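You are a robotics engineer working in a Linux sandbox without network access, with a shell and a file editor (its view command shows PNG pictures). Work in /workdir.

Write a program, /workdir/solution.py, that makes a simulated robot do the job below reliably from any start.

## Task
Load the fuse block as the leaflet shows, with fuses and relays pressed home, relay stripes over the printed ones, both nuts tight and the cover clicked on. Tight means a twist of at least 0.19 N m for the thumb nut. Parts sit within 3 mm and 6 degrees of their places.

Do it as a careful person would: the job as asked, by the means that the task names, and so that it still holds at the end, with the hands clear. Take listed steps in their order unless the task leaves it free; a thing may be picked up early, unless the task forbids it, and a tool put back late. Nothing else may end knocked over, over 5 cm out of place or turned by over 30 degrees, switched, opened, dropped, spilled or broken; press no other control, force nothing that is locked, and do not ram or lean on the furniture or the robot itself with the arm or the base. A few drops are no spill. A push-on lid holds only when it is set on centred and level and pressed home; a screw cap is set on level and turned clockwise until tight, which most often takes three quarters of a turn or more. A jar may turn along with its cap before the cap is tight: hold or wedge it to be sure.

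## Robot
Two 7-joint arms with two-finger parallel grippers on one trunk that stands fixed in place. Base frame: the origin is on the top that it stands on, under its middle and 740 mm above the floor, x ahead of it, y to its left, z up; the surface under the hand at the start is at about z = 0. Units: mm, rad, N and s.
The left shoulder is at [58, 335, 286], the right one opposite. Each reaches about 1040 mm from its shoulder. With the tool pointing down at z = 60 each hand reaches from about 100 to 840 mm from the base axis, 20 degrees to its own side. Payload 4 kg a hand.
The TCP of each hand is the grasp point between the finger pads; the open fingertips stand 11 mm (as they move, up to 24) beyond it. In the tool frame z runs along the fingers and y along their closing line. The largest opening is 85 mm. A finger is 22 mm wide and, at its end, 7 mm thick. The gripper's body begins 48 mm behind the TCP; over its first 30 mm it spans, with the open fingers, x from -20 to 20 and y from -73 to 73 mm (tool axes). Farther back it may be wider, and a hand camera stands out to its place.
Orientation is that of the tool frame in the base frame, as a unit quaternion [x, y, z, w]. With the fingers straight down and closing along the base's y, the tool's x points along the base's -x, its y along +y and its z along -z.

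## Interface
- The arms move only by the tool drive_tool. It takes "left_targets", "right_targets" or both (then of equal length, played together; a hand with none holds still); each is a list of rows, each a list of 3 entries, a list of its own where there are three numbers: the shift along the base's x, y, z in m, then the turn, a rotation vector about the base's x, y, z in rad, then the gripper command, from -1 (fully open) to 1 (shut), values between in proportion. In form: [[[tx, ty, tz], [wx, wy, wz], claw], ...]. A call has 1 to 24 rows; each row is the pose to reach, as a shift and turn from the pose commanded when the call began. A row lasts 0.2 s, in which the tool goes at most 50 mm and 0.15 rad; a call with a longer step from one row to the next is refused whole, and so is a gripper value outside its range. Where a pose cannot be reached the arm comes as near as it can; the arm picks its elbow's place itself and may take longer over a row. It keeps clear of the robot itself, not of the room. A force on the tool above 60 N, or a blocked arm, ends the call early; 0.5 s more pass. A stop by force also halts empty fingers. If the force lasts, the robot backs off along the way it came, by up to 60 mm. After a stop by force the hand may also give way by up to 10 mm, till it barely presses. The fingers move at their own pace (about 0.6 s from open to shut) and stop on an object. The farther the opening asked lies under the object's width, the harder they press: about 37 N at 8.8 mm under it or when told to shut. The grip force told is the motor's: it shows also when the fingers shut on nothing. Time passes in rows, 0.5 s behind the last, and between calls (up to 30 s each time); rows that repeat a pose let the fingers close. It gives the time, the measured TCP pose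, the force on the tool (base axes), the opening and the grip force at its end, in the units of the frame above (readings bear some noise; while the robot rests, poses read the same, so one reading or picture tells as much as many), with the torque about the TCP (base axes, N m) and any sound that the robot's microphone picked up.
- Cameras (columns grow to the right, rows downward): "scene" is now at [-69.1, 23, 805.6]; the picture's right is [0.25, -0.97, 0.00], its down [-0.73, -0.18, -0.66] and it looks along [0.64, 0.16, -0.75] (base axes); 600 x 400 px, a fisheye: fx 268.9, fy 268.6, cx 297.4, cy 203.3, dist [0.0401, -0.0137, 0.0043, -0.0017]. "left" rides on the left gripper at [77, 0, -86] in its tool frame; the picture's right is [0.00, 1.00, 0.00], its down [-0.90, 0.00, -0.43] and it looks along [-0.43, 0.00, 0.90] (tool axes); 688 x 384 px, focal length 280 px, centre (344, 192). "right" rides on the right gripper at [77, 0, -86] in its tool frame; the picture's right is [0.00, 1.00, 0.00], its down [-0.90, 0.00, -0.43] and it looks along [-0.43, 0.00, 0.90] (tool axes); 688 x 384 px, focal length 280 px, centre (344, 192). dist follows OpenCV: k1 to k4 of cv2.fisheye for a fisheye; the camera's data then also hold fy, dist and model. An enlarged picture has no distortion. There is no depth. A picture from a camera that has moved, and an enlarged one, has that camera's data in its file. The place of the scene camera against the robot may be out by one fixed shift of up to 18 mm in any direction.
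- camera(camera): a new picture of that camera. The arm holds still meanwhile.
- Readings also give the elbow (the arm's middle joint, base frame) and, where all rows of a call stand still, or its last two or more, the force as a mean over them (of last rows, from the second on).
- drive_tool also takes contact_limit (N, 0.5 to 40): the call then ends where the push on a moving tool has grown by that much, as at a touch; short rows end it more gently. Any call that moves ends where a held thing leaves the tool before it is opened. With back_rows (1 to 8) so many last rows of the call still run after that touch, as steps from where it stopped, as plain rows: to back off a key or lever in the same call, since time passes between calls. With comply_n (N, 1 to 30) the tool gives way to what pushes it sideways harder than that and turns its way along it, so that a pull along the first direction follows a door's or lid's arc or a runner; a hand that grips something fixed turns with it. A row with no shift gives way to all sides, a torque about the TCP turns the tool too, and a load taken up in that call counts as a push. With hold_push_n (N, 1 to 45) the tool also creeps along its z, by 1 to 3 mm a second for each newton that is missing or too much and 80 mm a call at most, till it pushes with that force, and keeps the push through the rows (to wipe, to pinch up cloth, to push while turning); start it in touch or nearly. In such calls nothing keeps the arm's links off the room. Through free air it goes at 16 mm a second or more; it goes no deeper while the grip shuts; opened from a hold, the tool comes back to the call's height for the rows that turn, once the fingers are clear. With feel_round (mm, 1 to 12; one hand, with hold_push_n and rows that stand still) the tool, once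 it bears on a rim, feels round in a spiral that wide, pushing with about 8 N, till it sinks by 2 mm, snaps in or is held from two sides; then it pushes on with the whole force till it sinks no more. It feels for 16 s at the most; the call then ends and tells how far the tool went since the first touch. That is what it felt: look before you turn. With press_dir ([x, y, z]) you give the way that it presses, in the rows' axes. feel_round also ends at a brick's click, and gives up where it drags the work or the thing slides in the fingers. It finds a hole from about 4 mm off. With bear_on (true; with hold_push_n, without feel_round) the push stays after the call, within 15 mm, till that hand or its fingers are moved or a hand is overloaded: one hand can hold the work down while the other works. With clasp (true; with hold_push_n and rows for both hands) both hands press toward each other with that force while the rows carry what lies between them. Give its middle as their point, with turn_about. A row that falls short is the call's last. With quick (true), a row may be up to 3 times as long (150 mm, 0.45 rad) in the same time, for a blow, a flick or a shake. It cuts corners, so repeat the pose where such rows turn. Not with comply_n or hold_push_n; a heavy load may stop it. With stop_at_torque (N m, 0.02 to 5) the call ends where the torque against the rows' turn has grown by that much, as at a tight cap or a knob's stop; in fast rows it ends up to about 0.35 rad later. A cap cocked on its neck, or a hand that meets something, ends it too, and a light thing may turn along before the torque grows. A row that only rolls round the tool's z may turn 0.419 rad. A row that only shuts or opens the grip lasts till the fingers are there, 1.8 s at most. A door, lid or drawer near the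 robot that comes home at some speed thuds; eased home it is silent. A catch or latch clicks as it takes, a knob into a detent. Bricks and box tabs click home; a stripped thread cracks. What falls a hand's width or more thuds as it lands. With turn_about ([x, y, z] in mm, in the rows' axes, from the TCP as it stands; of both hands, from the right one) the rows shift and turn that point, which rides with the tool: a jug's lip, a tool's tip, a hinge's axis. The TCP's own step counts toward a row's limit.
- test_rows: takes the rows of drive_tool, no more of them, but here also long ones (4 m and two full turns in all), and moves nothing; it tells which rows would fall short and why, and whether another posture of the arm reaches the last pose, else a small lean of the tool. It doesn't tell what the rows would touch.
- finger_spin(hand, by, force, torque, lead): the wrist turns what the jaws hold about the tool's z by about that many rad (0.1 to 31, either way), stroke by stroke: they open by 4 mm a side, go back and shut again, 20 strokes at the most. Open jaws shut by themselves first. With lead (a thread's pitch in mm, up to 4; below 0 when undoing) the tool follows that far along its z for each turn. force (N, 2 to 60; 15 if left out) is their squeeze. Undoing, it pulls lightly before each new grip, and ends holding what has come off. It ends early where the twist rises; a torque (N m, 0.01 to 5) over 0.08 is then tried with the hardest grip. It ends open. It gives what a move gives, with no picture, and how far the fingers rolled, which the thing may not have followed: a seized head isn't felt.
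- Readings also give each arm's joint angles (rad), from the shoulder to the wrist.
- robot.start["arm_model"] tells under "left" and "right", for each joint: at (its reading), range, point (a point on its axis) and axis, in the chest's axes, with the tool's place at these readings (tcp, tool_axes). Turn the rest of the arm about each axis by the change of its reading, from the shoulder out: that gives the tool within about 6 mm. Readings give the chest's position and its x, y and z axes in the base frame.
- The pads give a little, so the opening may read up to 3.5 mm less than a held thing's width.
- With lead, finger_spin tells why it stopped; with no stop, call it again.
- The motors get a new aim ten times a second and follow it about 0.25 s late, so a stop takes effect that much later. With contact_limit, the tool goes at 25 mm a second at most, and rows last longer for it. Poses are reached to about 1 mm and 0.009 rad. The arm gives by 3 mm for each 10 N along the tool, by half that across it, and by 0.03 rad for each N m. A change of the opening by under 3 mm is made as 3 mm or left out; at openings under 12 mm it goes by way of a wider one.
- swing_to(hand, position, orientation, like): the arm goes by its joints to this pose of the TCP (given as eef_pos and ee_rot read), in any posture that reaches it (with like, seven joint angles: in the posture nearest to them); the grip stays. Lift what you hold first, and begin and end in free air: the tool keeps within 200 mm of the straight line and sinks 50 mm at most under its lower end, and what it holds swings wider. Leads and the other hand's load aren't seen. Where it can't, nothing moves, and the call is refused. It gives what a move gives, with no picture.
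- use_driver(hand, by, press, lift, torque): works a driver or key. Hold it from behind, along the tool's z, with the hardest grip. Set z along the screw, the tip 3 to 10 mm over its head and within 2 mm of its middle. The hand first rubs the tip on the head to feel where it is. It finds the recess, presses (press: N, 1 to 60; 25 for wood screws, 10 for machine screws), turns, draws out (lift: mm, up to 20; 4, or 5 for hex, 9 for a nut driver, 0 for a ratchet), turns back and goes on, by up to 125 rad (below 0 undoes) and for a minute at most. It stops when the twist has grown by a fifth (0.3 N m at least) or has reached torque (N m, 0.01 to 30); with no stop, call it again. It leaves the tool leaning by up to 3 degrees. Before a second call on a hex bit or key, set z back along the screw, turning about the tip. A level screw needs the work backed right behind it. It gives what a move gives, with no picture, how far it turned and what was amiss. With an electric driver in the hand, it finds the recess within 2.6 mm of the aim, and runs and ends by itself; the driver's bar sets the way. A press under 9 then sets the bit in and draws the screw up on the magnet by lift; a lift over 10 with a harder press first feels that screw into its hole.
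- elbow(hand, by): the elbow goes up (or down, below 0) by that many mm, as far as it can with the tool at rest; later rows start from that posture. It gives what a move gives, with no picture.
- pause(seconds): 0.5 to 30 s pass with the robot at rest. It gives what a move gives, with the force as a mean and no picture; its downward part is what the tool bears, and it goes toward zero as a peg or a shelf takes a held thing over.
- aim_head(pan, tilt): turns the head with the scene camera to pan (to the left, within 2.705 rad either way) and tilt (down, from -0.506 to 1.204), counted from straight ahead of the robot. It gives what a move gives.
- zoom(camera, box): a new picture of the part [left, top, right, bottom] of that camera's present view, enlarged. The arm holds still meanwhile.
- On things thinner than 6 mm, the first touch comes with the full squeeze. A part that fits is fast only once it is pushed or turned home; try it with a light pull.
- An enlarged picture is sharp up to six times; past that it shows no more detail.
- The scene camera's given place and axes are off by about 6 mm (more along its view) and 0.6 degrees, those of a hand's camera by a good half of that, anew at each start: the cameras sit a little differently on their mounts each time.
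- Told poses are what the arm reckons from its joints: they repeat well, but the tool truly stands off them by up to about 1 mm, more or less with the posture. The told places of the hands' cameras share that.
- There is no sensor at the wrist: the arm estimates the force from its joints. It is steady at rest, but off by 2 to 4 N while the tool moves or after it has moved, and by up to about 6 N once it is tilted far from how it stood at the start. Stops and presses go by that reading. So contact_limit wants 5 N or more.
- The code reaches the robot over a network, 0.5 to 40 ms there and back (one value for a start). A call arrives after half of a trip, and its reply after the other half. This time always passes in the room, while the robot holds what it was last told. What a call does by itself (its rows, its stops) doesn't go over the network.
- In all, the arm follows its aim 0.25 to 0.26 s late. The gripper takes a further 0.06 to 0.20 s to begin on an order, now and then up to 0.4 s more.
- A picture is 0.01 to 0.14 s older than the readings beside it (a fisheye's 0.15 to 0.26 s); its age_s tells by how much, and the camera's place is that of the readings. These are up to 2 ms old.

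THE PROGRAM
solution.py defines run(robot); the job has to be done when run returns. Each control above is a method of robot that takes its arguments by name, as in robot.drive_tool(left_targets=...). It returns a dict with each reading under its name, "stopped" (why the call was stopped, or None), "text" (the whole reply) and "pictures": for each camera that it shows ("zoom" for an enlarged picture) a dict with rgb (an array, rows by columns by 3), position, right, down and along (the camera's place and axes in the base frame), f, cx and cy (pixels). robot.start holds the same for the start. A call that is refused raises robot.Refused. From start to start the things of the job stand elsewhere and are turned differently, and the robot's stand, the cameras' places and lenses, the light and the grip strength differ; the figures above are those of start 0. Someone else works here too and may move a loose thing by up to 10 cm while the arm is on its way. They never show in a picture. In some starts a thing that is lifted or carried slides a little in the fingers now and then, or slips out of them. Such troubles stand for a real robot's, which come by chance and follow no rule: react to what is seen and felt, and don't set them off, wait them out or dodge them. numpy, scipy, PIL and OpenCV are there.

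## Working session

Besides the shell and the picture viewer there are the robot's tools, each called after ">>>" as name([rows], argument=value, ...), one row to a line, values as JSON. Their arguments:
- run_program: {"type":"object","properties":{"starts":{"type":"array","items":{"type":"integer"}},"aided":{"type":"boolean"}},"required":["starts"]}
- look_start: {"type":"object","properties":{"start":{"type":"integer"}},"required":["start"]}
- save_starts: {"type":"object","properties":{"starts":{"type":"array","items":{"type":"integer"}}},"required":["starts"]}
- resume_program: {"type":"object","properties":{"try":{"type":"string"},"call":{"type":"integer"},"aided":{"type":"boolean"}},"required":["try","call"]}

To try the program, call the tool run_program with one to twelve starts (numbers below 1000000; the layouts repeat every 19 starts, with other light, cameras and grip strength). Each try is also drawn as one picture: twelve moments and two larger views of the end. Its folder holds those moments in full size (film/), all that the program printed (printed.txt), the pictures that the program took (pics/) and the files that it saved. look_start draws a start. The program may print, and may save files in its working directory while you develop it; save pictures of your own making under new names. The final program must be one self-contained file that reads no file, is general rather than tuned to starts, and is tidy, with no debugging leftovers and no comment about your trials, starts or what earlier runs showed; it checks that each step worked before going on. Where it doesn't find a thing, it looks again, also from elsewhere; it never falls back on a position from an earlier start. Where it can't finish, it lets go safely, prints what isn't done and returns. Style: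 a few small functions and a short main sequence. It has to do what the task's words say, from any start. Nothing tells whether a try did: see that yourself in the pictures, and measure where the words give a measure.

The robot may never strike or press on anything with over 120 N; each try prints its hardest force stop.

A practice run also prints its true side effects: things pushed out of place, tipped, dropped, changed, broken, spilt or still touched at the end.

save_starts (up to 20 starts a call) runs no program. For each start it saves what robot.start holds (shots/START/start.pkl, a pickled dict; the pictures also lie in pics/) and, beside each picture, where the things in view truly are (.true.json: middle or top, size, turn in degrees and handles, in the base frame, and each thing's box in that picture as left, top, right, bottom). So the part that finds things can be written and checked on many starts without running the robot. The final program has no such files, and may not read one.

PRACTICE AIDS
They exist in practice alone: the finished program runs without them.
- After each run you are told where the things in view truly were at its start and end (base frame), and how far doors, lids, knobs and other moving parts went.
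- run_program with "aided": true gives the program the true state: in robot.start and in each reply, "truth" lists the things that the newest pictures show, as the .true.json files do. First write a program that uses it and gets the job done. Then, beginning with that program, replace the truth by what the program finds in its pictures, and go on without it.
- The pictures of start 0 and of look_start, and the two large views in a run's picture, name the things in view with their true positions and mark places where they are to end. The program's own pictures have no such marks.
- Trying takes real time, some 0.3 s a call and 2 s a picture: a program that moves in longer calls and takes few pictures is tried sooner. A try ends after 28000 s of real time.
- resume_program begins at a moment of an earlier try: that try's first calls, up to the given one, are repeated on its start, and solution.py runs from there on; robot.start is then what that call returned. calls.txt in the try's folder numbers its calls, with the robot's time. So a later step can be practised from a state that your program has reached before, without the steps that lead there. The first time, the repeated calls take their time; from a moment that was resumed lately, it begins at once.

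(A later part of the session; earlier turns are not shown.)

```bash
cd /workdir && cat src/10_* src/20_* src/25_* src/30_*
```

```text
"""Load the fuse block as its leaflet shows.

The head camera finds the parts; the hand cameras, calibrated on the block, measure them by
fitting their outlines. Fuses and relays lie on their sides, so one hand picks each up and
passes it to the other, which plugs it in from above. Lengths are in mm; poses are 4 x 4.
"""
from collections import namedtuple
from contextlib import suppress
from itertools import islice, product

import cv2
import numpy as np
from scipy.optimize import least_squares
from scipy.spatial import ConvexHull
from scipy.spatial.distance import cdist
from scipy.spatial.transform import Rotation

DEG = np.pi / 180
X, Y, Z = np.eye(3)


class Trouble(Exception):
    """A step did not work out."""


class Refusal(Trouble):
    """The robot would not make a move."""


# ---------------------------------------------------------------- poses

def shift(x=0.0, y=0.0, z=0.0):
    pose = np.eye(4)
    pose[:3, 3] = x, y, z
    return pose


def turn(vector):
    pose = np.eye(4)
    pose[:3, :3] = cv2.Rodrigues(np.asarray(vector, float))[0]
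    return pose


def frame(origin, z, x):
    """The pose at origin with this z axis and an x axis as near to x as can be."""
    z = unit(z)
    x = unit(x - z * np.dot(x, z))
    pose = shift(*origin)
    pose[:3, :3] = np.column_stack([x, np.cross(z, x), z])
    return pose


def spin(degrees):
    return turn(Z * degrees * DEG)


def inverse(pose):
    return np.linalg.inv(pose)


def place(pose, points):
    return np.asarray(points, float) @ pose[:3, :3].T + pose[:3, 3]


def unit(v):
    v = np.asarray(v, float)
    return v / np.maximum(np.linalg.norm(v, axis=-1, keepdims=True), 1e-9)


def length(v):
    return np.linalg.norm(v, axis=-1)


def heading(angle):
    return np.array([np.cos(angle), np.sin(angle), 0.0])


def bearing(vector):
    return np.arctan2(vector[1], vector[0])


def rotation_between(a, b):
    return Rotation.from_matrix(b[:3, :3] @ a[:3, :3].T).as_rotvec()


def gap(a, b):
    """Distance and angle between two poses."""
    return length(b[:3, 3] - a[:3, 3]), length(rotation_between(a, b))


def nudged(pose, move, rotation=(0, 0, 0)):
    """The pose shifted, and turned about its own origin, in base axes."""
    result = turn(rotation) @ pose
    result[:3, 3] = pose[:3, 3] + move
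    return result


def blend(a, b, share):
    return nudged(a, share * (b[:3, 3] - a[:3, 3]), share * rotation_between(a, b))


# ---------------------------------------------------------------- shapes

class Solid:
    """A convex piece of one colour."""

    def __init__(self, colour, corners):
        self.colour, self.corners = colour, np.array(corners, float)
        self.planes = np.unique(ConvexHull(self.corners).equations.round(4), axis=0)
        self.flat = np.ptp(self.corners[:, 2]) < 0.1
        self.opaque = not self.flat and colour != "clear"

    def shows(self, pose, eye):
        """A flat mark is seen only from above, or from below if it lies on the underside."""
        level = self.corners[0, 2]
        return not self.flat or (place(inverse(pose), eye)[2] - level) * (1 if level > 1 else -1) > 20

    def hides(self, eye, points, margin):
        """Which of the points lie behind it, when it is grown by the margin."""
        rate = (points - eye) @ self.planes[:, :3].T
        share = (margin - self.planes[:, 3] - self.planes[:, :3] @ eye) / np.where(rate == 0, 1e-9, rate)
        enters, leaves = np.where(rate < 0, share, 0).max(1), np.where(rate >= 0, share, 1).min(1)
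        return enters < np.minimum(leaves, 1)

    def distance(self, spheres):
        """How far the nearest of the balls is from it, at least."""
        return ((spheres[:, :3] @ self.planes[:, :3].T + self.planes[:, 3]).max(1) - spheres[:, 3]).min()


def screens_of(solids, pose):
    """Those solids that hide what lies behind them, each with the pose."""
    return [(solid, pose) for solid in solids if solid.opaque]


def stack(colour, levels, x=0.0, y=0.0):
    """A solid through rectangles, each given as length, width and z."""
    return Solid(colour, [(x + i * a / 2, y + j * b / 2, z)
                          for a, b, z in levels for i, j in product((-1, 1), repeat=2)])


def box(colour, a, b, low, high, x=0.0, y=0.0):
    return stack(colour, [(a, b, low), (a, b, high)], x, y)


def mark(colour, a, b, z, x=0.0, y=0.0):
    return box(colour, a, b, z, z + 0.01, x, y)


def disc(colour, diameter, low, high, x=0.0, y=0.0):
    return Solid(colour, [heading(angle * DEG) * diameter / 2 + (x, y, z)
                          for angle in range(0, 360, 15) for z in (low, high)])


BLADES = [(7, 1.6, 0, 8), (1.6, 7, 8.4, 0), (1.6, 7, -8.4, 0), (1.6, 7, 0, -7.5)]
SLOTS = [(-92 + 20 * i, -31) for i in range(9)]
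SOCKETS = [(-90, 30), (-48, 30), (-6, 30)]
STUDS = [(42, 30), (92, 30)]

BLOCK = ([box("grey", 224, 112, 0, 20), box(None, 181.7, 36, 20, 27, -12, -31),
          mark(None, 224, 112, 20), mark("dark", 9.6, 16.5, 20, 98, -31)]
         + [mark("dark", 9.7, 29.8, 27, *at) for at in SLOTS]
         + [mark(colour, a, b, 20, x + dx, y + dy) for x, y in SOCKETS
            for colour, (a, b, dx, dy) in [("light", (34.2, 34.2, 0, 0)), ("dark", (31.3, 31.3, 0, 0)),
                                           ("light", (28.9, 3.35, 0, 12.8))]
            + [("dark", blade) for blade in BLADES]]
         + [disc("brass", 18, 20, 28, *at) for at in STUDS])


def fuse_solids(colour):
    return ([stack(colour, [(7.6, 27.4, 0), (8.8, 28.6, 1.5), (9.2, 30, 19.5), (9.2, 30, 22)])]
            + [box("metal", 0.8, 8, -12.3, 0, 0, y) for y in (-8, 8)])


RELAY_SOLIDS = ([box("black", 27.7, 27.7, 0.2, 25.9), mark("white", 25, 4, 26, 0, 10.5)]
                + [box("brass", a - 0.5, b - 0.5, -12, 0, x, y) for a, b, x, y in BLADES])
LINK_SOLIDS = [box("purple", 18, 18, 2, 15), box("metal", 68, 18, 0, 2)]
NUT_SOLIDS = [disc("brass", 26, 4, 14)] + [disc("dark", 6.3, z, z + 0.01) for z in (0, 14)]
PULLER_SOLIDS = [stack("ivory", [(12, 18, 13), (12, 18, 36), (9, 15, 38)]), box("ivory", 8.8, 15.6, 0, 13)]
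COVER_SOLIDS = [box("clear", 187, 41, 0, 30)] + [mark("dark", 120, 1.6, 30.4, 0, y) for y in (-14, 14)]


# ---------------------------------------------------------------- the job

class Kind:
    """A sort of part.

    rests are its axes that may point up while it lies loose, turns the angles at which it fits
    its seat, and tips the level on it down to which the fingers reach when they seat it. If it
    misses its way in, it comes to rest rim mm above its seat; below gate mm it is surely in.
    press is the force that clicks it home.
    """

    def __init__(self, solids, rests, turns, tips, rim, gate, press=0):
        self.solids, self.rests, self.turns = solids, rests, turns
        self.tips, self.rim, self.gate, self.press = tips, rim, gate, press
        self.corners = np.vstack([solid.corners for solid in solids])
        self.middle, self.colour = solids[0].corners.mean(0), solids[0].colour
        self.size = np.ptp(self.corners, axis=0).max()


class Step:
    """A part with its seat on the block. A nut goes on down its thread from there."""

    def __init__(self, name, kind, seat, thread=0):
        self.name, self.kind, self.seat = name, kind, seat
        solids = [Solid(solid.colour, place(seat, solid.corners) - thread * Z) for solid in kind.solids]
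        self.showing = [solid for solid in solids if solid.corners[:, 2].max() > 24 and kind is not COVER]


FUSE_ORDER = ["yellow", "red", "green", "blue", "yellow", "orange", "green", "red", "blue"]
FUSE = {colour: Kind(fuse_solids(colour), (X, Y, Z, -Z), (0, 180), 11, 12, 8.5, 24) for colour in FUSE_ORDER}
RELAY = Kind(RELAY_SOLIDS, (X, Y, Z, -X, -Y, -Z), (0,), 14, 11, 6.3, 26)
LINK = Kind(LINK_SOLIDS, (Z, Y, -Z), (0, 180), 4, 17, 9)
NUT = Kind(NUT_SOLIDS, (Z, X, -Z), (0, 90, 180, 270), 3, 9, 5)
PULLER = Kind(PULLER_SOLIDS, (Z, X, Y), (0, 180), 24, 13, 7)
COVER = Kind(COVER_SOLIDS, (Z,), (0, 180), 12, 7, 4, 30)

STAGES = [
    [Step(f"{colour} fuse {i + 1}", FUSE[colour], shift(*SLOTS[i], 22.5))
     for i, colour in enumerate(FUSE_ORDER)],
    [Step(f"relay {i + 1}", RELAY, shift(*at, 21)) for i, at in enumerate(SOCKETS)],
    [Step("main link", LINK, shift(*np.mean(STUDS, 0), 28))],
    [Step(f"nut {i + 1}", NUT, shift(*at, 36), 6) for i, at in enumerate(STUDS)],
    [Step("fuse puller", PULLER, shift(98, -31, 7))],
    [Step("cover", COVER, shift(-12, -31, 20))],
]


# ---------------------------------------------------------------- pictures

TABLE = np.array([103, 125, 104], np.float32)
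HUES = {"red": (3, 9, 0.3), "orange": (27, 8.5, 0.56), "brass": (52, 19, 0.38), "yellow": (55, 12, 0.4),
        "green": (130, 20, 0.31), "blue": (217, 18, 0.25), "purple": (273, 20, 0.22),
        "table": (122, 38, 0.075), "metal": (42, 22, 0.1), "ivory": (55, 33, 0.07)}    # hue, spread, least saturation


def ramp(value, zero, one):
    return np.clip((value - zero) / (one - zero), 0, 1)


def likeness(colour, rgb):
    """How well balanced pixels match a named colour, from 0 to 1."""
    hue, saturation, value = np.moveaxis(cv2.cvtColor(rgb, cv2.COLOR_RGB2HSV), -1, 0)
    if colour in HUES:
        middle, spread, least = HUES[colour]
        match = np.exp(-(((hue - middle + 180) % 360 - 180) / spread) ** 4)
        match *= ramp(saturation, 0.7 * least, 1.3 * least)
        if colour in ("table", "metal", "ivory"):
            match *= ramp(saturation, 0.42, 0.32) * (1 if colour == "table" else ramp(value, 45, 80))
        if colour == "brass":
            return np.maximum(match, 0.8 * ramp(value, 215, 235) * ramp(saturation, 0.45, 0.35))
        return np.maximum(match, likeness("white", rgb)) if colour in ("metal", "ivory") else match
    if colour in ("light", "dark"):
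        return np.log(value + 10) * (1.5 if colour == "light" else -1.5)
    if colour in ("clear", "bare"):
        green = 2 - (rgb[..., 0] + rgb[..., 2]) / (rgb[..., 1] + 1)
        veiled = ramp(green, 0.32, 0.26) * ramp(value, 70, 100)
        shade = ramp(value, 90, 70) * ramp(np.abs(hue - 105), 42, 32) * ramp(np.abs(saturation - 0.27), 0.16, 0.1)
        table = likeness("table", rgb) * ramp(value, 40, 60)
        return table * veiled if colour == "clear" else np.maximum(table * (1 - veiled), shade)
    plain = ramp(saturation, 0.28, 0.18) * (1 - likeness("table", rgb))
    if colour == "black":
        return np.maximum(plain * ramp(value, 135, 75), ramp(value, 90, 65) * ramp(saturation, 0.45, 0.3))
    return plain * (ramp(value, 110, 190) if colour == "white" else ramp(value, 30, 60))


def white_balance(rgb):
    """Gains that bring the green bench top, the commonest colour, to a set tint."""
    pixels = cv2.blur(rgb, (3, 3)).reshape(-1, 3)[::5] + 1.0
    tints, tint = np.log(pixels[:, ::2] / pixels[:, 1:2]), np.array([-0.18, -0.19])
    for reach in (0.16, 0.1, 0.06, 0.06):
        near = length(tints - tint) < reach
        tint = np.median(tints[near], 0)
    return TABLE / np.median(pixels[near], 0)


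class View:
    """One pinhole picture with its camera's pose."""

    def __init__(self, picture, gains=np.ones(3), correction=np.eye(4)):
        self.told = frame(picture["position"], picture["along"], np.array(picture["right"]))
        self.pose = self.told @ correction
        self.f, self.centre = picture["f"], np.array([picture["cx"], picture["cy"]]) - 0.5
        self.rgb = cv2.GaussianBlur((picture["rgb"] * gains).astype(np.float32), (0, 0), 0.8)
        self.size = np.array(self.rgb.shape[1::-1])

    @property
    def eye(self):
        return self.pose[:3, 3]

    def local(self, points):
        return (np.asarray(points, float) - self.eye) @ self.pose[:3, :3]

    def project(self, points):
        q = self.local(points)
        return q[..., :2] / np.maximum(q[..., 2:], 1.0) * self.f + self.centre

    def inside(self, pixels, margin=0):
        return ((pixels >= margin) & (pixels <= self.size - 1 - margin)).all(-1)


class Grid:
    """A map of the table: rows run along y, columns along x."""

    def __init__(self, low, high, cell):
        self.low, self.cell = np.array(low[:2], float), cell
        self.shape = tuple(np.round((np.array(high[:2]) - self.low) / cell).astype(int)[::-1])

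    def points(self, z):
        rows, columns = np.indices(self.shape)
        return np.dstack([self.low[0] + columns * self.cell, self.low[1] + rows * self.cell,
                          np.full(self.shape, float(z))])

    def point(self, pixel, z=0.0):
        return np.append(self.low + np.asarray(pixel) * self.cell, z)

    def pixels(self, points):
        return (np.asarray(points)[..., :2] - self.low) / self.cell

    def read(self, image, points):
        cells = np.clip(np.round(self.pixels(points)).astype(int), 0, np.array(self.shape[::-1]) - 1)
        return image[cells[..., 1], cells[..., 0]]


def sample(image, pixels):
    return cv2.remap(image, pixels.astype(np.float32), None, cv2.INTER_LINEAR,
                     borderMode=cv2.BORDER_REPLICATE)
```

```bash
cd /workdir && cat src/40_* src/42_* 
```

```text
# ---------------------------------------------------------------- fitting outlines

def outline(solid, pose, view):
    """The corners of a solid that make its silhouette, in order."""
    corners = place(pose, solid.corners)
    return corners[cv2.convexHull(view.project(corners).astype(np.float32), returnPoints=False)[:, 0]]


def edge_points(solids, pose, view, screens, step):
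    """Visible points on the silhouettes: where they are, their outward normals, their solids.

    An edge in front of a solid of its own colour does not show.
    """
    points, ahead, owners = [], [], []
    for index, solid in enumerate(solids):
        if not solid.shows(pose, view.eye):
            continue
        ring = outline(solid, pose, view)
        sides = np.roll(ring, -1, 0) - ring
        counts = np.where(length(sides) > 0.6, np.ceil(length(sides) / step), 0).astype(int)
        which = np.repeat(np.arange(len(ring)), counts)
        share = (np.arange(len(which)) - (np.cumsum(counts) - counts)[which] + 1) / (counts[which] + 1)
        points.append(ring[which] + share[:, None] * sides[which])
        ahead.append(points[-1] + 0.1 * unit(sides[which]))
        owners.append(np.full(len(which), index))
    points, ahead, owners = (np.concatenate(each) for each in (points, ahead, owners))
    seen = view.inside(view.project(points), 6)
    for solid, where in screens:
        seen &= ~solid.hides(place(inverse(where), view.eye), place(inverse(where), points), 0.8)
    eye, local = place(inverse(pose), view.eye), place(inverse(pose), points)
    for solid in solids:
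        if solid.opaque:
            blends = np.array([each.colour == solid.colour and each is not solid for each in solids])[owners]
            seen &= ~solid.hides(eye, local + (local - eye) * blends[:, None], -0.2)
    along = unit(view.project(ahead) - view.project(points))
    return points[seen], (along[:, ::-1] * (1, -1))[seen], owners[seen]


def edge_offsets(view, pixels, normals, colours, reach):
    """How far out along each normal the best edge lies, and whether there is one."""
    steps = np.arange(-round(reach) - 2, round(reach) + 2.1, 0.5)
    profiles = sample(view.rgb, pixels[:, None] + normals[:, None] * steps[:, None])
    contrast = length(profiles[:, 2:] - profiles[:, :-2]) / (length(profiles[:, 1:-1]) + 60)
    score = contrast[:, 3:-3] * np.exp(-0.5 * (steps[4:-4] / reach) ** 2)
    for colour in set(colours) - {None}:
        rows = colours == colour
        match = likeness(colour, profiles[rows])
        score[rows] *= np.clip(0.2 + 2 * (match[:, :-8] - match[:, 8:]), 0.02, 1)
    rows, best = np.arange(len(pixels)), score.argmax(1) + 3
    before, peak, after = (contrast[rows, best + k] for k in (-2, 0, 2))
    fine = np.clip(0.5 * (before - after) / np.minimum(before - 2 * peak + after, -1e-6), -1, 1)
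    return steps[best + 1] + fine, score.max(1) > 0.008


def fit(solids, guess, views, spread, axes=None, screens=(), step=2.0):
    """Moves the solids till their outlines lie on the pictures' edges.

    spread is how far off the guess may be: three lengths along and three angles (degrees) round
    the axes. Screens are solids, with poses, that hide it. Gives the pose and the share of the
    outline that was found. A seventh unknown is the halo, in pixels, round the first solid.
    """
    axes = shift(*guess[:3, 3]) if axes is None else axes
    spread, change, pose = np.append(np.array(spread) * (1, 1, 1, DEG, DEG, DEG), 1.0), np.zeros(7), guess
    colours = np.array([solid.colour for solid in solids], object)
    for share in (2, 1.5, 1, 0.6, 0.3, 0, 0):
        rows, misses, count = [np.zeros((0, 7))], [np.zeros(0)], 1
        for view in views:
            points, normals, owners = edge_points(solids, pose, view, screens, step)
            if not len(points):
                continue
            q = view.local(points)
            reach = 2.5 + share * spread[:3].max() * view.f / q[:, 2].mean()
            offsets, found = edge_offsets(view, view.project(points), normals, colours[owners], reach)
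            slope = np.column_stack([normals, -(normals * q[:, :2]).sum(1) / q[:, 2]]) * view.f / q[:, 2:]
            slope = slope @ view.pose[:3, :3].T @ axes[:3, :3]
            lever = place(inverse(axes), points)
            rows.append(np.column_stack([slope, np.cross(lever, slope), owners == 0])[found] / (0.2 * reach))
            misses.append((offsets - change[6] * (owners == 0))[found] / (0.2 * reach))
            count += len(points)
        rows, misses = np.concatenate(rows), np.concatenate(misses)
        change += robust_step(rows, misses, change, spread)
        pose = axes @ shift(*change[:3]) @ turn(change[3:6]) @ inverse(axes) @ guess
    fit.halo = change[6]  #dev
    return pose, (np.abs(misses) < 2.5).sum() / count


def measure(kind, guess, views, spread, axes=None, screens=()):
    """A part's pose from close views, and the quality of the fit."""
    axes = shift(*place(guess, kind.middle)) @ (np.eye(4) if axes is None else nudged(axes, -axes[:3, 3]))
    pose, _ = fit(kind.solids, guess, views, spread, axes, screens)
    return fit(kind.solids, pose, views, np.array(spread) / 2, axes, screens)


def robust_step(rows, misses, change, spread):
    """Least squares that gives little weight to stray edges and keeps near the guess."""
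    step = np.zeros_like(change)
    for tolerance in (4, 2, 1, 1, 1):
        weights = 0.2 / (1 + ((misses - rows @ step) / tolerance) ** 2) ** 2
        step = np.linalg.solve(rows.T * weights @ rows + np.diag(spread ** -2.0),
                               rows.T * weights @ misses - change / spread ** 2)
    return step


def calibrate(sightings):
    """The camera's error on its mount, from views of the block and its pose as fitted in each."""
    corners = place(shift(z=20), BLOCK[0].corners * (0.7, 0.7, 0))
    seen = [(view.told, view.local(place(pose, corners))) for view, pose in sightings]
    first = sightings[0][1]

    def unpack(values):
        return shift(*values[:3]) @ turn(values[3:6] / 200), shift(*values[6:8]) @ turn(Z * values[8])

    def misses(values):
        error, block = unpack(values)
        apart = [place(told @ error, points) - place(block, corners) for told, points in seen]
        return np.append(apart, values[:6] / 10)

    start = np.append(np.zeros(6), [*first[:2, 3], bearing(first[:, 0])])
    return unpack(least_squares(misses, start, loss="soft_l1").x)


# ---------------------------------------------------------------- searching top views

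Match = namedtuple("Match", "score share pose")


class TopView:
    """Pictures from one eye, laid out on a map of a level."""

    def __init__(self, views, grid, z):
        self.grid, self.z, self.eye = grid, z, views[0].eye
        self.rgb, self.seen = np.zeros(grid.shape + (3,), np.float32), np.zeros(grid.shape, bool)
        for view in views:
            pixels = view.project(grid.points(z))
            new = view.inside(pixels) & ~self.seen
            self.rgb[new], self.seen = sample(view.rgb, pixels)[new], self.seen | new
        bare = np.dstack([likeness("bare", self.rgb) + 1e-3] * 3)
        self.rgb *= TABLE * self.blur(bare + 0.004, 70) / self.blur(bare * self.rgb + 0.004 * TABLE, 70)
        self.layers = {}

    def blur(self, image, width):
        return cv2.blur(image.astype(np.float32), (int(width / self.grid.cell) | 1,) * 2)

    def hide(self, cells):
        self.seen, self.layers = self.seen & ~cells, {}

    def layer(self, colour):
        """How much each cell looks like the colour, from -0.5 to 0.5."""
        if colour not in self.layers:
            match = likeness(colour, self.rgb)
            if colour in ("light", "dark"):
                match = np.clip(match - self.blur(match, 9), -0.5, 0.5) + 0.5
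            self.layers[colour] = ((match - 0.5) * self.seen).astype(np.float32)
        return self.layers[colour]

    def shadow(self, solid, pose):
        """The polygon of cells that a solid covers."""
        rays = place(pose, solid.corners) - self.eye
        cells = self.grid.pixels(self.eye + rays * (self.z - self.eye[2]) / rays[:, 2:])
        return cv2.convexHull(cells.astype(np.float32))[:, 0]

    def behind(self, spheres):
        """The cells that balls hide."""
        rays, ways = unit(self.grid.points(self.z) - self.eye), spheres[:, :3] - self.eye
        rims = np.sqrt(np.maximum(length(ways) ** 2 - spheres[:, 3] ** 2, 0))
        return (np.float32(rays) @ np.float32(ways.T) > np.float32(rims)).any(-1)

    def stencils(self, solids, pose):
        """Masks of the cells that each colour would cover, and the cell of their corner."""
        solids = [s for s in solids if s.colour and s.shows(pose, self.eye)]
        solids.sort(key=lambda s: (s.flat, -length(place(pose, s.corners.mean(0)) - self.eye)))
        shadows = [self.shadow(solid, pose) for solid in solids]
        low, high = np.floor(np.vstack(shadows).min(0)) - 4, np.ceil(np.vstack(shadows).max(0)) + 5
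        labels = np.zeros((high - low).astype(int)[::-1], np.uint8)
        colours = ["table"] + sorted({solid.colour for solid in solids})
        for solid, shadow in zip(solids, shadows):
            paint(labels, shadow - low, colours.index(solid.colour))
        masks = {colour: (labels == i).astype(np.float32) for i, colour in enumerate(colours)}
        masks["table"] *= 0.3 * cv2.dilate(1 - masks["table"], np.ones((7, 7)))
        return masks, low

    def search(self, solids, poses, reach):
        """Slides each pose to where the colours match best. Gives the matches, best first."""
        found, cells = [], int(reach / self.grid.cell)
        for pose in poses:
            masks, low = self.stencils(solids, pose)
            size = np.array(masks["table"].shape[::-1]) + 2 * cells
            scores = sum(cv2.matchTemplate(window(self.layer(colour), low - cells, size), mask, cv2.TM_CCORR)
                         for colour, mask in masks.items())
            _, best, _, where = cv2.minMaxLoc(scores)
            share = 2 * best / sum(mask.sum() for mask in masks.values())
            found.append(Match(best * self.grid.cell ** 2, share,
                               shift(*(np.array(where) - cells) * self.grid.cell) @ pose))
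        return sorted(found, key=lambda match: -match.score)


def paint(image, polygon, value):
    cv2.fillConvexPoly(image, np.round(polygon * 16).astype(np.int32), value, shift=4)


def window(image, corner, size):
    move = np.array([[1, 0, -corner[0]], [0, 1, -corner[1]]], float)
    return cv2.warpAffine(image, move, tuple(size.tolist()), flags=cv2.INTER_NEAREST)


def square(point, half, cell=1.0):
    return Grid(point - half, point + half, cell)


def resting(solids, up, point, degrees):
    """The pose with this axis up, lying on the point's level, the body's middle over the point."""
    pose = spin(degrees) @ inverse(frame(np.zeros(3), up, np.roll(up, 1)))
    lowest = min(place(pose, solid.corners)[:, 2].min() for solid in solids)
    return shift(*point - place(pose, solids[0].corners.mean(0)) * (1, 1, 0) - lowest * Z) @ pose
```

```bash
cd /workdir && cat src/50_*
```

```text
# ---------------------------------------------------------------- arms

CAMERA = frame((77, 0, -86), (-0.43, 0, 0.903), Y)    # in the tool frame
PICTURE, FOCAL = np.array([688.0, 384.0]), 280.0
WRIST = 310.0                                         # from the wrist joint to the TCP
ARM_GAP = 24.0                                        # what the robot keeps free round an arm
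BERTH = 85.0                                          # what a swinging hand keeps from the wall and the leaflets
CRUISE = 105.0                                        # a height above all that stands on the table
HAND_BODY = np.array([(0, 0, -72, 30), (0, 0, -105, 42), (0, 0, -150, 44), (0, 0, -200, 46), (0, 0, -255, 48),
                      (83, 0, -98, 23), (-43, 0, -108, 26), (60, 25, -162, 27), (60, -25, -162, 27)], float)


def fingertip(opening):
    """How far the fingertips stand beyond the TCP."""
    return np.sqrt(57.15 ** 2 - (opening / 2 - 4.9) ** 2) - 32.6


def finger_solids(opening):
    """The two fingers, in the tool frame."""
    half, tip = opening / 2, fingertip(opening)
    levels = [(11, 7, 0), (11, 15, 12), (13, 22, 40), (19, 40, 70)]
    return [Solid(None, [(i * x, side * (half + y), tip - back) for x, outer, back in part
                         for i in (-1, 1) for y in (1.5, outer)])
            for side in (-1, 1) for part in (levels[:3], levels[2:])]


def hand_balls(opening):
    """Balls (x, y, z, radius) that fill the hand, in the tool frame."""
    half, tip = opening / 2, fingertip(opening)
    links = [(0, side * y, z, r) for side in (1, -1) for y, z, r in (
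        (half + 3, tip - 8, 5), (half + 8, tip - 42, 14), (half * 0.7 + 26, tip - 56, 14),
        (half * 0.3 + 46, -62, 15))]
    return np.vstack([links, HAND_BODY])


def balls(points, radius):
    return np.column_stack([points, np.full(len(points), float(radius))])


def moved(pose, spheres):
    return np.column_stack([place(pose, spheres[:, :3]), spheres[:, 3]])


def separation(some, others):
    return (cdist(some[:, :3], others[:, :3]) - some[:, 3:] - others[:, 3]).min()


def lowest(spheres):
    return (spheres[:, 2] - spheres[:, 3]).min()


MAST_FOOT = np.array([(0, 0, 20, 52), (0, 0, 65, 42), (50, 0, 103, 31), (10, 0, 100, 34), (-40, 0, 100, 34)])
MAST = np.vstack([MAST_FOOT, balls(np.linspace((0, 0, 120), (-90, 0, 720), 20), 25), (-80, 0, 790, 100)])


class Kinematics:
    """Forward and inverse kinematics of one arm, from the robot's own arm model."""

    def __init__(self, start, name):
        model = start["arm_model"][name]
        chest = frame(start["chest position"], start["chest axes"][2], np.array(start["chest axes"][0]))
        self.zero, self.range = np.array(model["at"]), np.array(model["range"])
        self.points = place(chest, model["point"])
        self.axes = unit(np.array(model["axis"]) @ chest[:3, :3].T)
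        self.tool = chest @ frame(model["tcp"], model["tool_axes"][2], np.array(model["tool_axes"][0]))
        self.foot = self.points[0] * (1, 1, 0)
        self.shoulder = self.foot + Z * self.points[1, 2]

    def forward(self, joints):
        """The tool's pose, and each joint's point and axis."""
        chain, points, axes = np.eye(4), [], []
        for point, axis, angle in zip(self.points, self.axes, joints - self.zero):
            points.append(chain[:3, :3] @ point + chain[:3, 3])
            axes.append(chain[:3, :3] @ axis)
            link = turn(axis * angle)
            link[:3, 3] = point - link[:3, :3] @ point
            chain = chain @ link
        return chain @ self.tool, np.array(points), np.array(axes)

    def solve(self, pose):
        """Joint angles for a tool pose with the elbow up, or None."""
        out = pose[:3, 3] - WRIST * pose[:3, 2] - self.shoulder
        if not 250 < length(out) < 722:
            return None
        joints, free = np.array([self.axes[0, 2] * bearing(out), 0.5, 0, 1.7, 0, 1, 0]), [0, 1, 3, 4, 5, 6]
        for _ in range(30):
            tool, points, axes = self.forward(joints)
            error = np.append((pose[:3, 3] - tool[:3, 3]) / 300, rotation_between(tool, pose))
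            if np.abs(error).max() < 5e-4:
                return self.within_range(joints)
            jacobian = np.vstack([np.cross(axes, tool[:3, 3] - points).T / 300, axes.T])[:, free]
            step = jacobian.T @ np.linalg.solve(jacobian @ jacobian.T + 1e-3 * np.eye(6), error)
            joints[free] += step * min(1, 0.6 / np.abs(step).max())
        return None

    def within_range(self, joints):
        if joints[5] < 0:
            joints = joints * (1, 1, 1, 1, 1, -1, 1) + (0, 0, 0, 0, np.pi, 0, np.pi)
        joints = (joints + np.pi) % (2 * np.pi) - np.pi
        fits = (joints > self.range[:, 0] + 0.04).all() and (joints < self.range[:, 1] - 0.04).all()
        return joints if fits and joints[3] > 0 and joints[5] > 0.15 else None

    def body(self, joints, hand):
        """Balls that fill the column, the limbs and the hand."""
        tool, points, _ = self.forward(joints)
        column = balls(np.linspace(self.foot, self.shoulder, 9), 48)
        limbs = balls(np.vstack(np.linspace(points[[1, 3]], points[[3, 5]], 8)), 55)
        return column, limbs, moved(tool, hand)


class Hand:
    """Drives one hand along lines and takes its pictures."""

    def __init__(self, robot, name, readings):
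        self.robot, self.name, self.readings = robot, name, readings
        self.aim, self.width, self.correction, self.clicks = self.pose, 85.0, np.eye(4), 0
        self.gains = white_balance(robot.start["pictures"][name]["rgb"])

    def reading(self, key):
        return np.array(self.readings[f"{self.name}_{key}"], float)

    @property
    def pose(self):
        return shift(*self.reading("eef_pos")) @ turn(Rotation.from_quat(self.reading("ee_rot")).as_rotvec())

    @property
    def opening(self):
        return float(self.reading("opening"))

    def fingers(self):
        return [(solid, self.pose) for solid in finger_solids(self.opening)]

    def call(self, control, **arguments):
        try:
            reply = getattr(self.robot, control)(**arguments)
        except self.robot.Refused as refusal:
            raise Refusal(str(refusal)) from refusal
        self.readings.update(reply)
        self.clicks += any("heard" in line and ("snap" in line or "click" in line)
                           for line in reply["text"].splitlines())
        note_call(self, control, reply)  #dev
        return reply

    def play(self, poses, **options):
        """Runs through the poses, a row each. Gives the reply of the last call."""
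        claw = float(np.clip(1 - self.width / 42.5, -1, 1))
        for first in range(0, len(poses), 24):
            part = poses[first:first + 24]
            rows = [[((pose - self.aim)[:3, 3] / 1000).round(5).tolist(),
                     rotation_between(self.aim, pose).tolist(), claw] for pose in part]
            reply = self.call("drive_tool", **{self.name + "_targets": rows}, **options)
            distance, angle = gap(part[-1], self.pose)
            if reply["stopped"] or distance > 35 or angle > 0.08:
                self.aim = self.pose
                if reply["stopped"] and not options:
                    raise Trouble(reply["stopped"])
                break
            unloaded = length(self.reading("ft_force")) < 6 and gap(self.aim, part[-1])[0] > 12
            self.aim = blend(part[-1], self.pose, 0.3 if unloaded else 0)
        return reply

    def line(self, target, step=30.0, swing=0.12, rest=0, **options):
        """A straight move, in rows of at most step mm and swing rad."""
        distance, angle = gap(self.aim, target)
        count = int(max(distance / step, angle / swing)) + 1
        poses = [blend(self.aim, target, (i + 1) / count) for i in range(count)]
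        return self.play(poses + [target] * rest, **options)

    def go(self, pose):
        """A straight move that has to arrive."""
        self.line(pose)
        if gap(self.pose, pose)[0] > 6:
            raise Trouble("the arm fell short")

    def swing(self, pose, joints):
        reply = self.call("swing_to", hand=self.name, position=pose[:3, 3].tolist(), like=joints.tolist(),
                          orientation=Rotation.from_matrix(pose[:3, :3]).as_quat().tolist())
        self.aim = self.pose if reply["stopped"] or gap(pose, self.pose)[0] > 3 else pose
        if gap(pose, self.pose)[0] > 3 or np.abs(joints - self.reading("joint angles")).max() > 0.3: note("swing off", pose[:3, 3], self.pose[:3, 3], joints, self.reading("joint angles"))  #dev
        if reply["stopped"] or gap(pose, self.pose)[0] > 20:
            raise Trouble(reply["stopped"] or "the arm fell short")

    def push(self, force, rows=2, **options):
        """Pushes along the fingers for so many rows."""
        self.play([self.aim] * rows, hold_push_n=force, **options)
        self.aim = self.pose

    def grip(self, width):
        """Sets the fingers and gives the opening that they come to."""
        self.width = min(width, 85.0)
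        self.play([self.aim] * 3)
        return self.opening

    def look(self, point, span):
        """An enlarged picture about the point, some span mm high."""
        q = place(inverse(self.pose @ CAMERA), point)
        half = PICTURE / 2 / np.clip(PICTURE[1] * q[2] / FOCAL / span, 1.0, 6.0)
        middle = np.clip(PICTURE / 2 + FOCAL * q[:2] / q[2], half, PICTURE - half)
        reply = self.call("zoom", camera=self.name, box=np.append(middle - half, middle + half).tolist())
        return View(reply["pictures"]["zoom"], self.gains, self.correction)


class Arm(Hand):
    """A hand that also finds clear ways over the bench."""

    def __init__(self, robot, name, readings):
        super().__init__(robot, name, readings)
        self.kinematics, self.side = Kinematics(robot.start, name), 1 if name == "left" else -1
        self.other, self.room, self.load = None, [], np.zeros((0, 4))
        self.parking = frame((300, self.side * 560, 320), -Z, heading(-0.5 * self.side))
        self.parked = self.kinematics.solve(self.parking)

    @property
    def joints(self):
        return self.reading("joint angles")

    @property
    def shape(self):
        return np.vstack([hand_balls(self.opening), self.load])

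    def leeway(self, spheres):
        """How far the balls are from the wall and the leaflets."""
        return min((solid.distance(spheres) for solid in self.room), default=np.inf)

    def clearance(self, joints, shape, rival):
        """The least gap to the room, to its own column and to the other arm in the rival posture."""
        column, limbs, hand = self.kinematics.body(joints, shape)
        *its_arm, its_hand = self.other.kinematics.body(rival, hand_balls(self.other.opening))
        own = np.vstack([limbs, hand])
        return min(separation(own, MAST), separation(hand, column) - 14, separation(hand, its_hand),
                   separation(own, np.vstack(its_arm)) - ARM_GAP, separation(limbs, its_hand) - ARM_GAP,
                   self.leeway(own))

    def posture(self, pose, shape, rival=None):
        """Joint angles for the pose, or None if it is out of reach or in the way of something."""
        joints = self.kinematics.solve(pose)
        rival = self.other.parked if rival is None else rival
        return joints if joints is not None and self.clearance(joints, shape, rival) > 4 else None

    def reaches(self, pose, shape):
        """Whether it can come down to the pose from above, with only the fingers near the table."""
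        return lowest(moved(pose, HAND_BODY)) > 35 and all(
            self.posture(each, shape) is not None for each in (pose, raised(pose, shape)))

    def route(self, goal):
        """Joint angles that lead from here to the goal's, high over the table and clear of all."""
        shape, ends, rival = self.shape, np.array([self.joints, goal]), self.other.joints
        least = min(20, *(self.clearance(joints, shape, rival) - 2 for joints in ends))
        hands = [self.kinematics.body(joints, shape)[2] for joints in ends]
        floor, leeways = min(CRUISE, *map(lowest, hands)) - 15, np.array([self.leeway(hand) for hand in hands])

        def clear(joints):
            hand = self.kinematics.body(joints, shape)[2]
            berth = min(BERTH, *(leeways - 5 + 120 * length((joints - ends)[:, :4])))
            return lowest(hand) > floor and self.leeway(hand) > berth and self.clearance(joints, shape, rival) > least

        for between in detours(ends):
            if all(self.kinematics.within_range(joints) is not None and clear(joints) for joints in between):
                stops = [ends[0], *between, goal]
                if all(clear(joints) for joints in joint_path(stops, 0.05)):
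                    return joint_path(stops, np.array([1, 1, 1.5, 1, 1.5, 1.5, 7]))
        raise Trouble("no clear way")

    def travel(self, pose):
        """Goes to the pose: straight up, on by the joints, and straight down."""
        goal = self.kinematics.solve(raised(pose, self.shape))
        if goal is None:
            raise Trouble("out of reach")
        if lowest(moved(self.pose, self.shape)) < CRUISE - 8:
            self.line(raised(self.aim, self.shape), step=20)
        for joints in self.route(goal):
            try:
                self.swing(self.kinematics.forward(joints)[0], joints)
            except Refusal:
                note("swing refused")  #dev
                for between in joint_path([self.joints, joints], 0.2):
                    self.line(self.kinematics.forward(between)[0])
        self.go(pose)

    def park(self):
        if gap(self.pose, self.parking)[0] > 10:
            self.travel(self.parking)

    def step_aside(self):
        """Shifts the camera for a second view, away from its own side if it can."""
        for angle in (180, 135, 225, 90, 270, 45, 315, 0):
            pose = nudged(self.aim, 70 * heading(bearing(self.aim[:, 0]) + angle * DEG) + 10 * Z)
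            joints = self.posture(pose, self.shape + (0, 0, 0, 10))
            if joints is not None and np.abs(joints - self.joints).max() < 0.6:
                return self.line(pose)

    def viewpoint(self, target, distance, slants, side=None):
        """A pose from which the camera sees the target: near to this posture, or from that side."""
        for slant in slants:
            options = []
            for azimuth in np.arange(0, 360, 30) * DEG:
                back = heading(azimuth) * np.sin(slant * DEG) + Z * np.cos(slant * DEG)
                pose = frame(target + distance * back, -back, np.cross(heading(azimuth), Z)) @ inverse(CAMERA)
                joints = self.posture(pose, self.shape + (0, 0, 0, 10))
                if joints is not None:
                    cost = length(joints - self.joints) if side is None else -np.cos(azimuth - side)
                    options.append((cost, azimuth, pose))
            if options:
                return min(options)[2]
        return None


def raised(pose, shape, height=CRUISE):
    """The pose, lifted till all of the hand is at that height at least."""
    return shift(z=max(0.0, height - lowest(moved(pose, shape)))) @ pose


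def detours(ends):
    """Postures to go by between two ends: none, then higher ones, then ever farther ones at random."""
    yield []
    chance = np.random.default_rng(0)
    for size in np.linspace(0.15, 0.8, 200):
        up = size * np.array([0, -1, 0, 0, 0, 1, 0])
        aside = chance.normal(size=7) * (1, 0.5, 0, 1, 0, 0.5, 0) * (size - 0.15) * 2
        near = ends + up + aside
        yield from (near[:1], near[1:], near)


def joint_path(stops, step):
    """Postures along the stops, without the first, at most a step apart."""
    return np.vstack([np.linspace(a, b, int(np.abs((b - a) / step).max()) + 2)[1:]
                      for a, b in zip(stops, stops[1:])])
```

```bash
cd /workdir && cat src/60_*
```

```text
# ---------------------------------------------------------------- the bench

BENCH_MAP = Grid((-60, -620), (720, 620), 1.5)
LEAFLET = np.array([146, 0, 266])                     # from a leaflet's foot to its top
PERCHES = (9, 22, 45)                                 # levels of a part stuck in a rack, lying on one, or on others
Sighting = namedtuple("Sighting", "pose top level trust")    # a trust under 1 leaves a doubt


class Bench:
    """The robot, and what it knows of the bench."""

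    def __init__(self, robot):
        readings = dict(robot.start)
        self.robot, self.arms = robot, [Arm(robot, name, readings) for name in ("left", "right")]
        self.arms[0].other, self.arms[1].other = self.arms[::-1]
        self.gains, self.offset = white_balance(robot.start["pictures"]["scene"]["rgb"]), np.zeros(3)
        self.seated, self.placed, self.blocked, self.lost, self.room = [], {}, [], [], []
        self.block = self.off_limits = self.top = self.space = self.answers = None
        robot.aim_head(pan=0, tilt=1.1)
        picture = robot.camera(camera="scene")["pictures"]["scene"]
        self.boxes = [fisheye_box(picture, list(product((-20, 300, 660), sides, [0])))
                      for sides in ((-30, 600), (-600, 30))]

    def parts(self, but=None):
        """The solids of the parts on the block, in its frame."""
        return [solid for step in self.placed if step is not but for solid in step.showing]

    def loaded(self, but=None):
        return screens_of(self.parts(but), self.block)

    def lookalikes(self, kind):
        return [(solid, pose) for solid, pose in self.loaded() if solid.colour == kind.colour]

    def depth(self, points, solids):
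        """How deep the points reach into solids that are given in the block's frame."""
        spheres = balls(place(inverse(self.block), points), 0)
        return max((-solid.distance(spheres) for solid in solids), default=-np.inf)

    def park(self):
        for arm in self.arms:
            with suppress(Trouble):
                arm.park()
        for arm in self.arms:
            arm.park()

    def survey(self):
        """Maps the table with the head camera. Gives the block as that camera sees it."""
        self.park()
        pictures = [self.robot.zoom(camera="scene", box=each)["pictures"]["zoom"] for each in self.boxes]
        views = [View({**each, "position": each["position"] + self.offset}, self.gains) for each in pictures]
        self.find_furniture(views)
        seen = self.find_block(views)
        self.block = levelled(seen)
        self.top = self.top_view(views, BENCH_MAP, self.loaded())
        bare = (self.top.blur(self.top.layer("bare"), 7) > 0.1).astype(np.uint8)
        self.space, self.answers = cv2.distanceTransform(bare, cv2.DIST_L2, 3) * BENCH_MAP.cell, {}
        note_survey(self, views)  #dev
        return seen

    def find_block(self, views):
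        solids = BLOCK + self.parts()
        if self.block is not None:
            pose, quality = self.search_block(solids, views, self.block, 110, range(-12, 13, 4))
            note("find", quality)  #dev
            if quality > 0.45:
                return pose
        pose, quality = self.search_block(solids, views, shift(320), 420, range(0, 360, 5))
        if quality < 0.35:
            raise Trouble("the block is not in sight")
        return pose

    def search_block(self, solids, views, guess, reach, angles, screens=()):
        """The block's pose and the quality of its fit."""
        top = self.top_view(views, square(guess[:3, 3], reach + 140, 2.0), screens, level=20)
        best = top.search(solids, [guess @ spin(angle) for angle in angles], reach)[0].pose
        return fit_block(solids, views, best, screens, np.zeros(3), 8)

    def find_furniture(self, views):
        """Finds the green table, the wall behind it, and the white leaflets that lean back to the wall."""
        self.off_limits, self.room = np.zeros(BENCH_MAP.shape, bool), []
        top, x = self.top_view(views, BENCH_MAP), BENCH_MAP.points(0)[..., 0]
        green = opened(top.blur(top.layer("table"), 5) > 0.1, (13, 13))
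        wall = np.percentile((joined(green, x < 450) * x).max(1), 75) - 6
        white = opened(top.layer("white") > 0.1, (3, 3)) & (x > wall - 280) & (x < wall - 15)
        rims = white & joined(top.blur(white, 19) > 0.001, x > wall - 50)
        leaflets = opened(np.maximum.accumulate(rims, 1) & (x < wall), (41, 21))
        table = np.zeros(BENCH_MAP.shape, np.uint8)
        paint(table, cv2.convexHull(np.argwhere(green)[:, ::-1].astype(np.float32))[:, 0], 1)
        table[[0, -1]] = table[:, 0] = 0
        self.off_limits, self.room = (table == 0) | (x > wall - 40), [box(None, 200, 4000, -800, 2000, wall + 100)]
        for contour in cv2.findContours(leaflets.astype(np.uint8), cv2.RETR_EXTERNAL, cv2.CHAIN_APPROX_SIMPLE)[0]:
            base = [BENCH_MAP.point(cell) + side * Y for cell in cv2.convexHull(contour)[:, 0] for side in (-12, 12)]
            self.room.append(Solid(None, [foot + up * LEAFLET for foot in base for up in (0, 1)]))
        for arm in self.arms:
            arm.room = self.room

    def top_view(self, views, grid, screens=(), level=6):
        """A top view in which the robot, the furniture and the screens are blanked out."""
        top, points = TopView(views, grid, level), grid.points(level)
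        blank = BENCH_MAP.read(self.off_limits, points).astype(np.uint8)
        for solid, pose in screens:
            paint(blank, top.shadow(solid, pose), 1)
        for solid in self.room[1:]:
            blank |= solid.hides(top.eye, points.reshape(-1, 3), 3).reshape(grid.shape)
        columns, limbs, _ = zip(*(arm.kinematics.body(arm.joints, arm.shape) for arm in self.arms))
        top.hide((blank > 0) | top.behind(np.vstack([MAST_FOOT, *columns, np.vstack(limbs) + (0, 0, 0, 14)])))
        return top

    def calibrate(self):
        """Finds each camera's error on its mount, from the block."""
        seen = self.survey()
        blocks = []
        for arm in self.arms:
            middle, sightings = place(self.block, (0, 0, 20)), []
            for angle, slant in ((-115, 25), (0, 25), (115, 25), (60, 5), (-60, 5), (180, 15)):
                side = bearing(middle - arm.kinematics.foot) + angle * DEG
                spot = arm.viewpoint(middle, 250, (slant, 40), side)
                if spot is not None and len(sightings) < 4:
                    arm.travel(spot)
                    view = arm.look(middle, 190)
                    pose, quality = self.search_block(BLOCK, [view], self.block, 45, (-3, 0, 3), arm.fingers())
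                    note("calibration view", arm.name, quality)  #dev
                    sightings += [(view, pose)] * int(quality > 0.6)
            if len(sightings) < 3:
                raise Trouble("the hand cameras could not be calibrated")
            arm.correction, block = calibrate(sightings)
            blocks.append(block[:3, 3])
            arm.park()
        self.offset += np.mean(blocks, 0) - seen[:3, 3]
        self.block[:3, 3] = np.mean(blocks, 0)
        note("calibrated", blocks, self.offset)  #dev


def fisheye_box(picture, points):
    """The part of the head camera's picture that holds these points."""
    q = View(picture).local(points)
    pixels = unit(q[:, :2]) * np.arctan2(length(q[:, :2]), q[:, 2])[:, None] * picture["f"]
    return (np.append(pixels.min(0), pixels.max(0)) + (picture["cx"], picture["cy"]) * 2).tolist()


def opened(mask, size):
    """The mask without its parts that are smaller than so many rows and columns."""
    return cv2.morphologyEx(mask.astype(np.uint8), cv2.MORPH_OPEN, np.ones(size)) > 0


def joined(mask, region):
    """Those parts of the mask that reach into the region."""
    labels = cv2.connectedComponents(mask.astype(np.uint8))[1]
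    return np.isin(labels, labels[mask & region])


def levelled(pose):
    return shift(*pose[:2, 3]) @ turn(Z * bearing(pose[:, 0]))


def fit_block(solids, views, guess, screens, about, depth=3):
    axes = shift(*place(guess, about))
    pose, _ = fit(solids, guess, views, (3, 3, depth, 0.5, 0.5, 1.5), axes, screens, step=4)
    return fit(solids, pose, views, (1, 1, depth / 3, 0.3, 0.3, 0.4), axes, screens, step=4)


# ---------------------------------------------------------------- finding loose parts

def lying(kind, point, fineness):
    """The poses in which a part may lie at the point, turned by so many mm at its rim."""
    angles = np.arange(0, 360, 2 * fineness / kind.size / DEG)
    return [resting(kind.solids, up, point, angle) for up in kind.rests for angle in angles]


def spots(kind, top):
    """Where the top view may show a part of this kind, likeliest first."""
    colour, clear = top.layer(kind.colour) + 0.5 * top.seen, 0.5 + top.blur(top.layer("table") > 0, 60)
    response = (top.blur(colour, kind.size / 5 + 6) - top.blur(colour, 3 * kind.size)) * clear
    found = []
    for _ in range(16):
        _, peak, _, cell = cv2.minMaxLoc(response)
        if peak < 0.22:
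            break
        cv2.circle(response, cell, int(0.8 * kind.size / top.grid.cell), 0, -1)
        match = top.search(kind.solids, lying(kind, top.grid.point(cell), 9), 0.35 * kind.size)[0]
        point = place(match.pose, kind.middle) * (1, 1, 0)
        if (match.share > 0.1 or peak > 0.5) and all(length(point - other) > 15 for _, other in found):
            found.append((match.score * clear[cell[::-1]], point))
    found.sort(key=lambda each: -each[0])
    note("spots", *["%d@%d,%d" % (m[0], *m[1][:2]) for m in found[:8]])  #dev
    return [point for _, point in found[:7]]


def look_at(bench, point, distance, span, slant=5):
    """Brings the best placed hand camera over the point. Gives the arm and its view."""
    arms = sorted(bench.arms, key=lambda arm: abs(length(point - arm.kinematics.foot) - 380))
    for aside, arm in product((0, 50), arms):
        spot = arm.viewpoint(point + aside * unit(point - arm.kinematics.foot), distance, (slant, 20, 35, 5, -20))
        if spot is not None:
            with suppress(Trouble):
                arm.other.park()
                arm.width = 85
                arm.travel(spot)
                return arm, arm.look(point, span)
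    return None, None


def recognise(kind, view, top, point):
    """The part's best match on the point's level, and the quality of its fit."""
    spread = (1.5, 1.5, 3, 2, 2, 200 / kind.size) if point[2] else (1.5, 1.5, 0.3, 0.5, 0.5, 200 / kind.size)
    matches, fits = top.search(kind.solids, lying(kind, point, 3.5), 15 + kind.size / 4), []
    for up in kind.rests:
        for match in [each for each in matches if upward(each.pose) @ up > 0][:2]:
            if match.score >= min(0.75 * matches[0].score, matches[0].score):
                pose, quality = fit(kind.solids, match.pose, [view], spread)
                fits.append((top.search(kind.solids, [pose], 0)[0], quality))
    return max(fits, key=lambda each: each[0].score * each[1])


def locate(bench, kind, guesses, views, top):
    """The best match in two views, and the quality of its fit. The part may lean, but not be sunk in the block."""
    core, screens = (kind.solids[0].corners + kind.middle) / 2, screens_of(BLOCK[:2], bench.block)

    def best(poses):
        fits = [measure(kind, pose, views, (3, 3, 5, 6, 6, 200 / kind.size), None, screens) for pose in poses]
        return max(((top.search(kind.solids, [pose], 0)[0],
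                     quality * (bench.depth(place(pose, core), BLOCK[:2] + bench.parts()) < 0))
                    for pose, quality in fits),
                   key=lambda each: each[0].score * each[1] * np.abs(each[0].pose[2, :3]).max() ** 4)

    pose = best(guesses)[0].pose
    middle = shift(*place(pose, kind.middle))
    return best([pose] + [middle @ turn(heading(angle * DEG) * lean * DEG) @ inverse(middle) @ pose
                          for angle in range(0, 360, 45) for lean in (15, 30)])


def examine(bench, kind, point, slant):
    """Looks for a part near the point, from two sides unless it lies flat in the open. Gives a sighting or None."""
    arm, view = look_at(bench, point, 210 + kind.size / 2, 100 + kind.size, slant)
    if arm is None:
        return None
    top = bench.top_view([view], square(point, 70 + kind.size / 2), arm.fingers() + bench.lookalikes(kind))
    match, quality = recognise(kind, view, top, point)
    middle, good = place(match.pose, kind.middle), 0.78 if kind is NUT else 0.7
    in_open = top.grid.read(top.blur(top.layer("table") > 0, 1.8 * kind.size), middle) > 0.35
    note_fit("examine", kind, match.pose, view, quality, match.score, match.share, in_open)  #dev
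    if in_open and quality > good and match.share > (0.1 if quality > 0.8 else 0.55):
        return Sighting(match.pose, top, 0, 1)
    perches = [middle + (view.eye - middle) * level / view.eye[2] for level in PERCHES]
    matches = [match] + [recognise(kind, view, top, np.append(perch[:2], level))[0]
                         for perch, level in zip(perches, PERCHES)]
    guesses = [each.pose for each in matches if each.share > 0.25]
    if not guesses:
        return None
    arm.step_aside()
    match, quality = locate(bench, kind, guesses, [view, arm.look(middle, 100 + kind.size)], top)
    level = place(match.pose, kind.corners)[:, 2].min()
    trust = min((quality + 0.15 * in_open * (kind is not NUT)) / good, (match.share + 0.2 * in_open) / 0.5)
    note_fit("located", kind, match.pose, view, quality, match.score, match.share, level, trust, match.pose[2, :3])  #dev
    return Sighting(match.pose, top, level if level > 6 else 0, trust) if trust > 0.75 and level > -8 else None


def searches(bench, kind):
    """Top views to search, each with the slant for close looks.

    First comes the place where a part was lost, then the head's view, then the hands' as they
    sweep. A slanting look escapes glare, and it alone tells which way up a nut lies.
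    """
    def sweep(points, half, slant):
        for point in points:
            arm, view = look_at(bench, point, 330, 1.75 * half, slant)
            if arm is not None:
                yield bench.top_view([view], square(point, half, 1.5), arm.fingers() + bench.lookalikes(kind)), slant

    slant, lost, bench.lost = 25 if kind is NUT else 5, bench.lost, []
    yield from sweep(lost, 120, 25)
    yield from ((bench.top, slant), (bench.top, 30))
    seen = bench.top.blur(bench.top.seen | bench.off_limits, 200)
    points = sorted((np.array([x, y, 0]) for x in (170, 420) for y in (-460, -230, 0, 230, 460)),
                    key=lambda point: BENCH_MAP.read(seen, point))
    yield from sweep(points, 260, slant)
    yield from sweep(points, 260, 35)


def sightings(bench, kind):
    """The loose parts of a kind, as they are found; doubtful ones come last."""
    tried, found, doubtful = [], [], []
    for top, slant in searches(bench, kind):
        for point in spots(kind, top):
            if all(length(point - other) > 15 for other in found + [at for at, how in tried if how == slant]):
                tried.append((point, slant))
                sighting = examine(bench, kind, point, slant)
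                if sighting and sighting.trust < 1:
                    doubtful.append(sighting)
                elif sighting and all(length(sighting.pose[:2, 3] - other[:2]) > 15 for other in found):
                    found += [point, sighting.pose[:3, 3] * (1, 1, 0)]
                    yield sighting
    yield from sorted(doubtful, key=lambda sighting: -sighting.trust)
```

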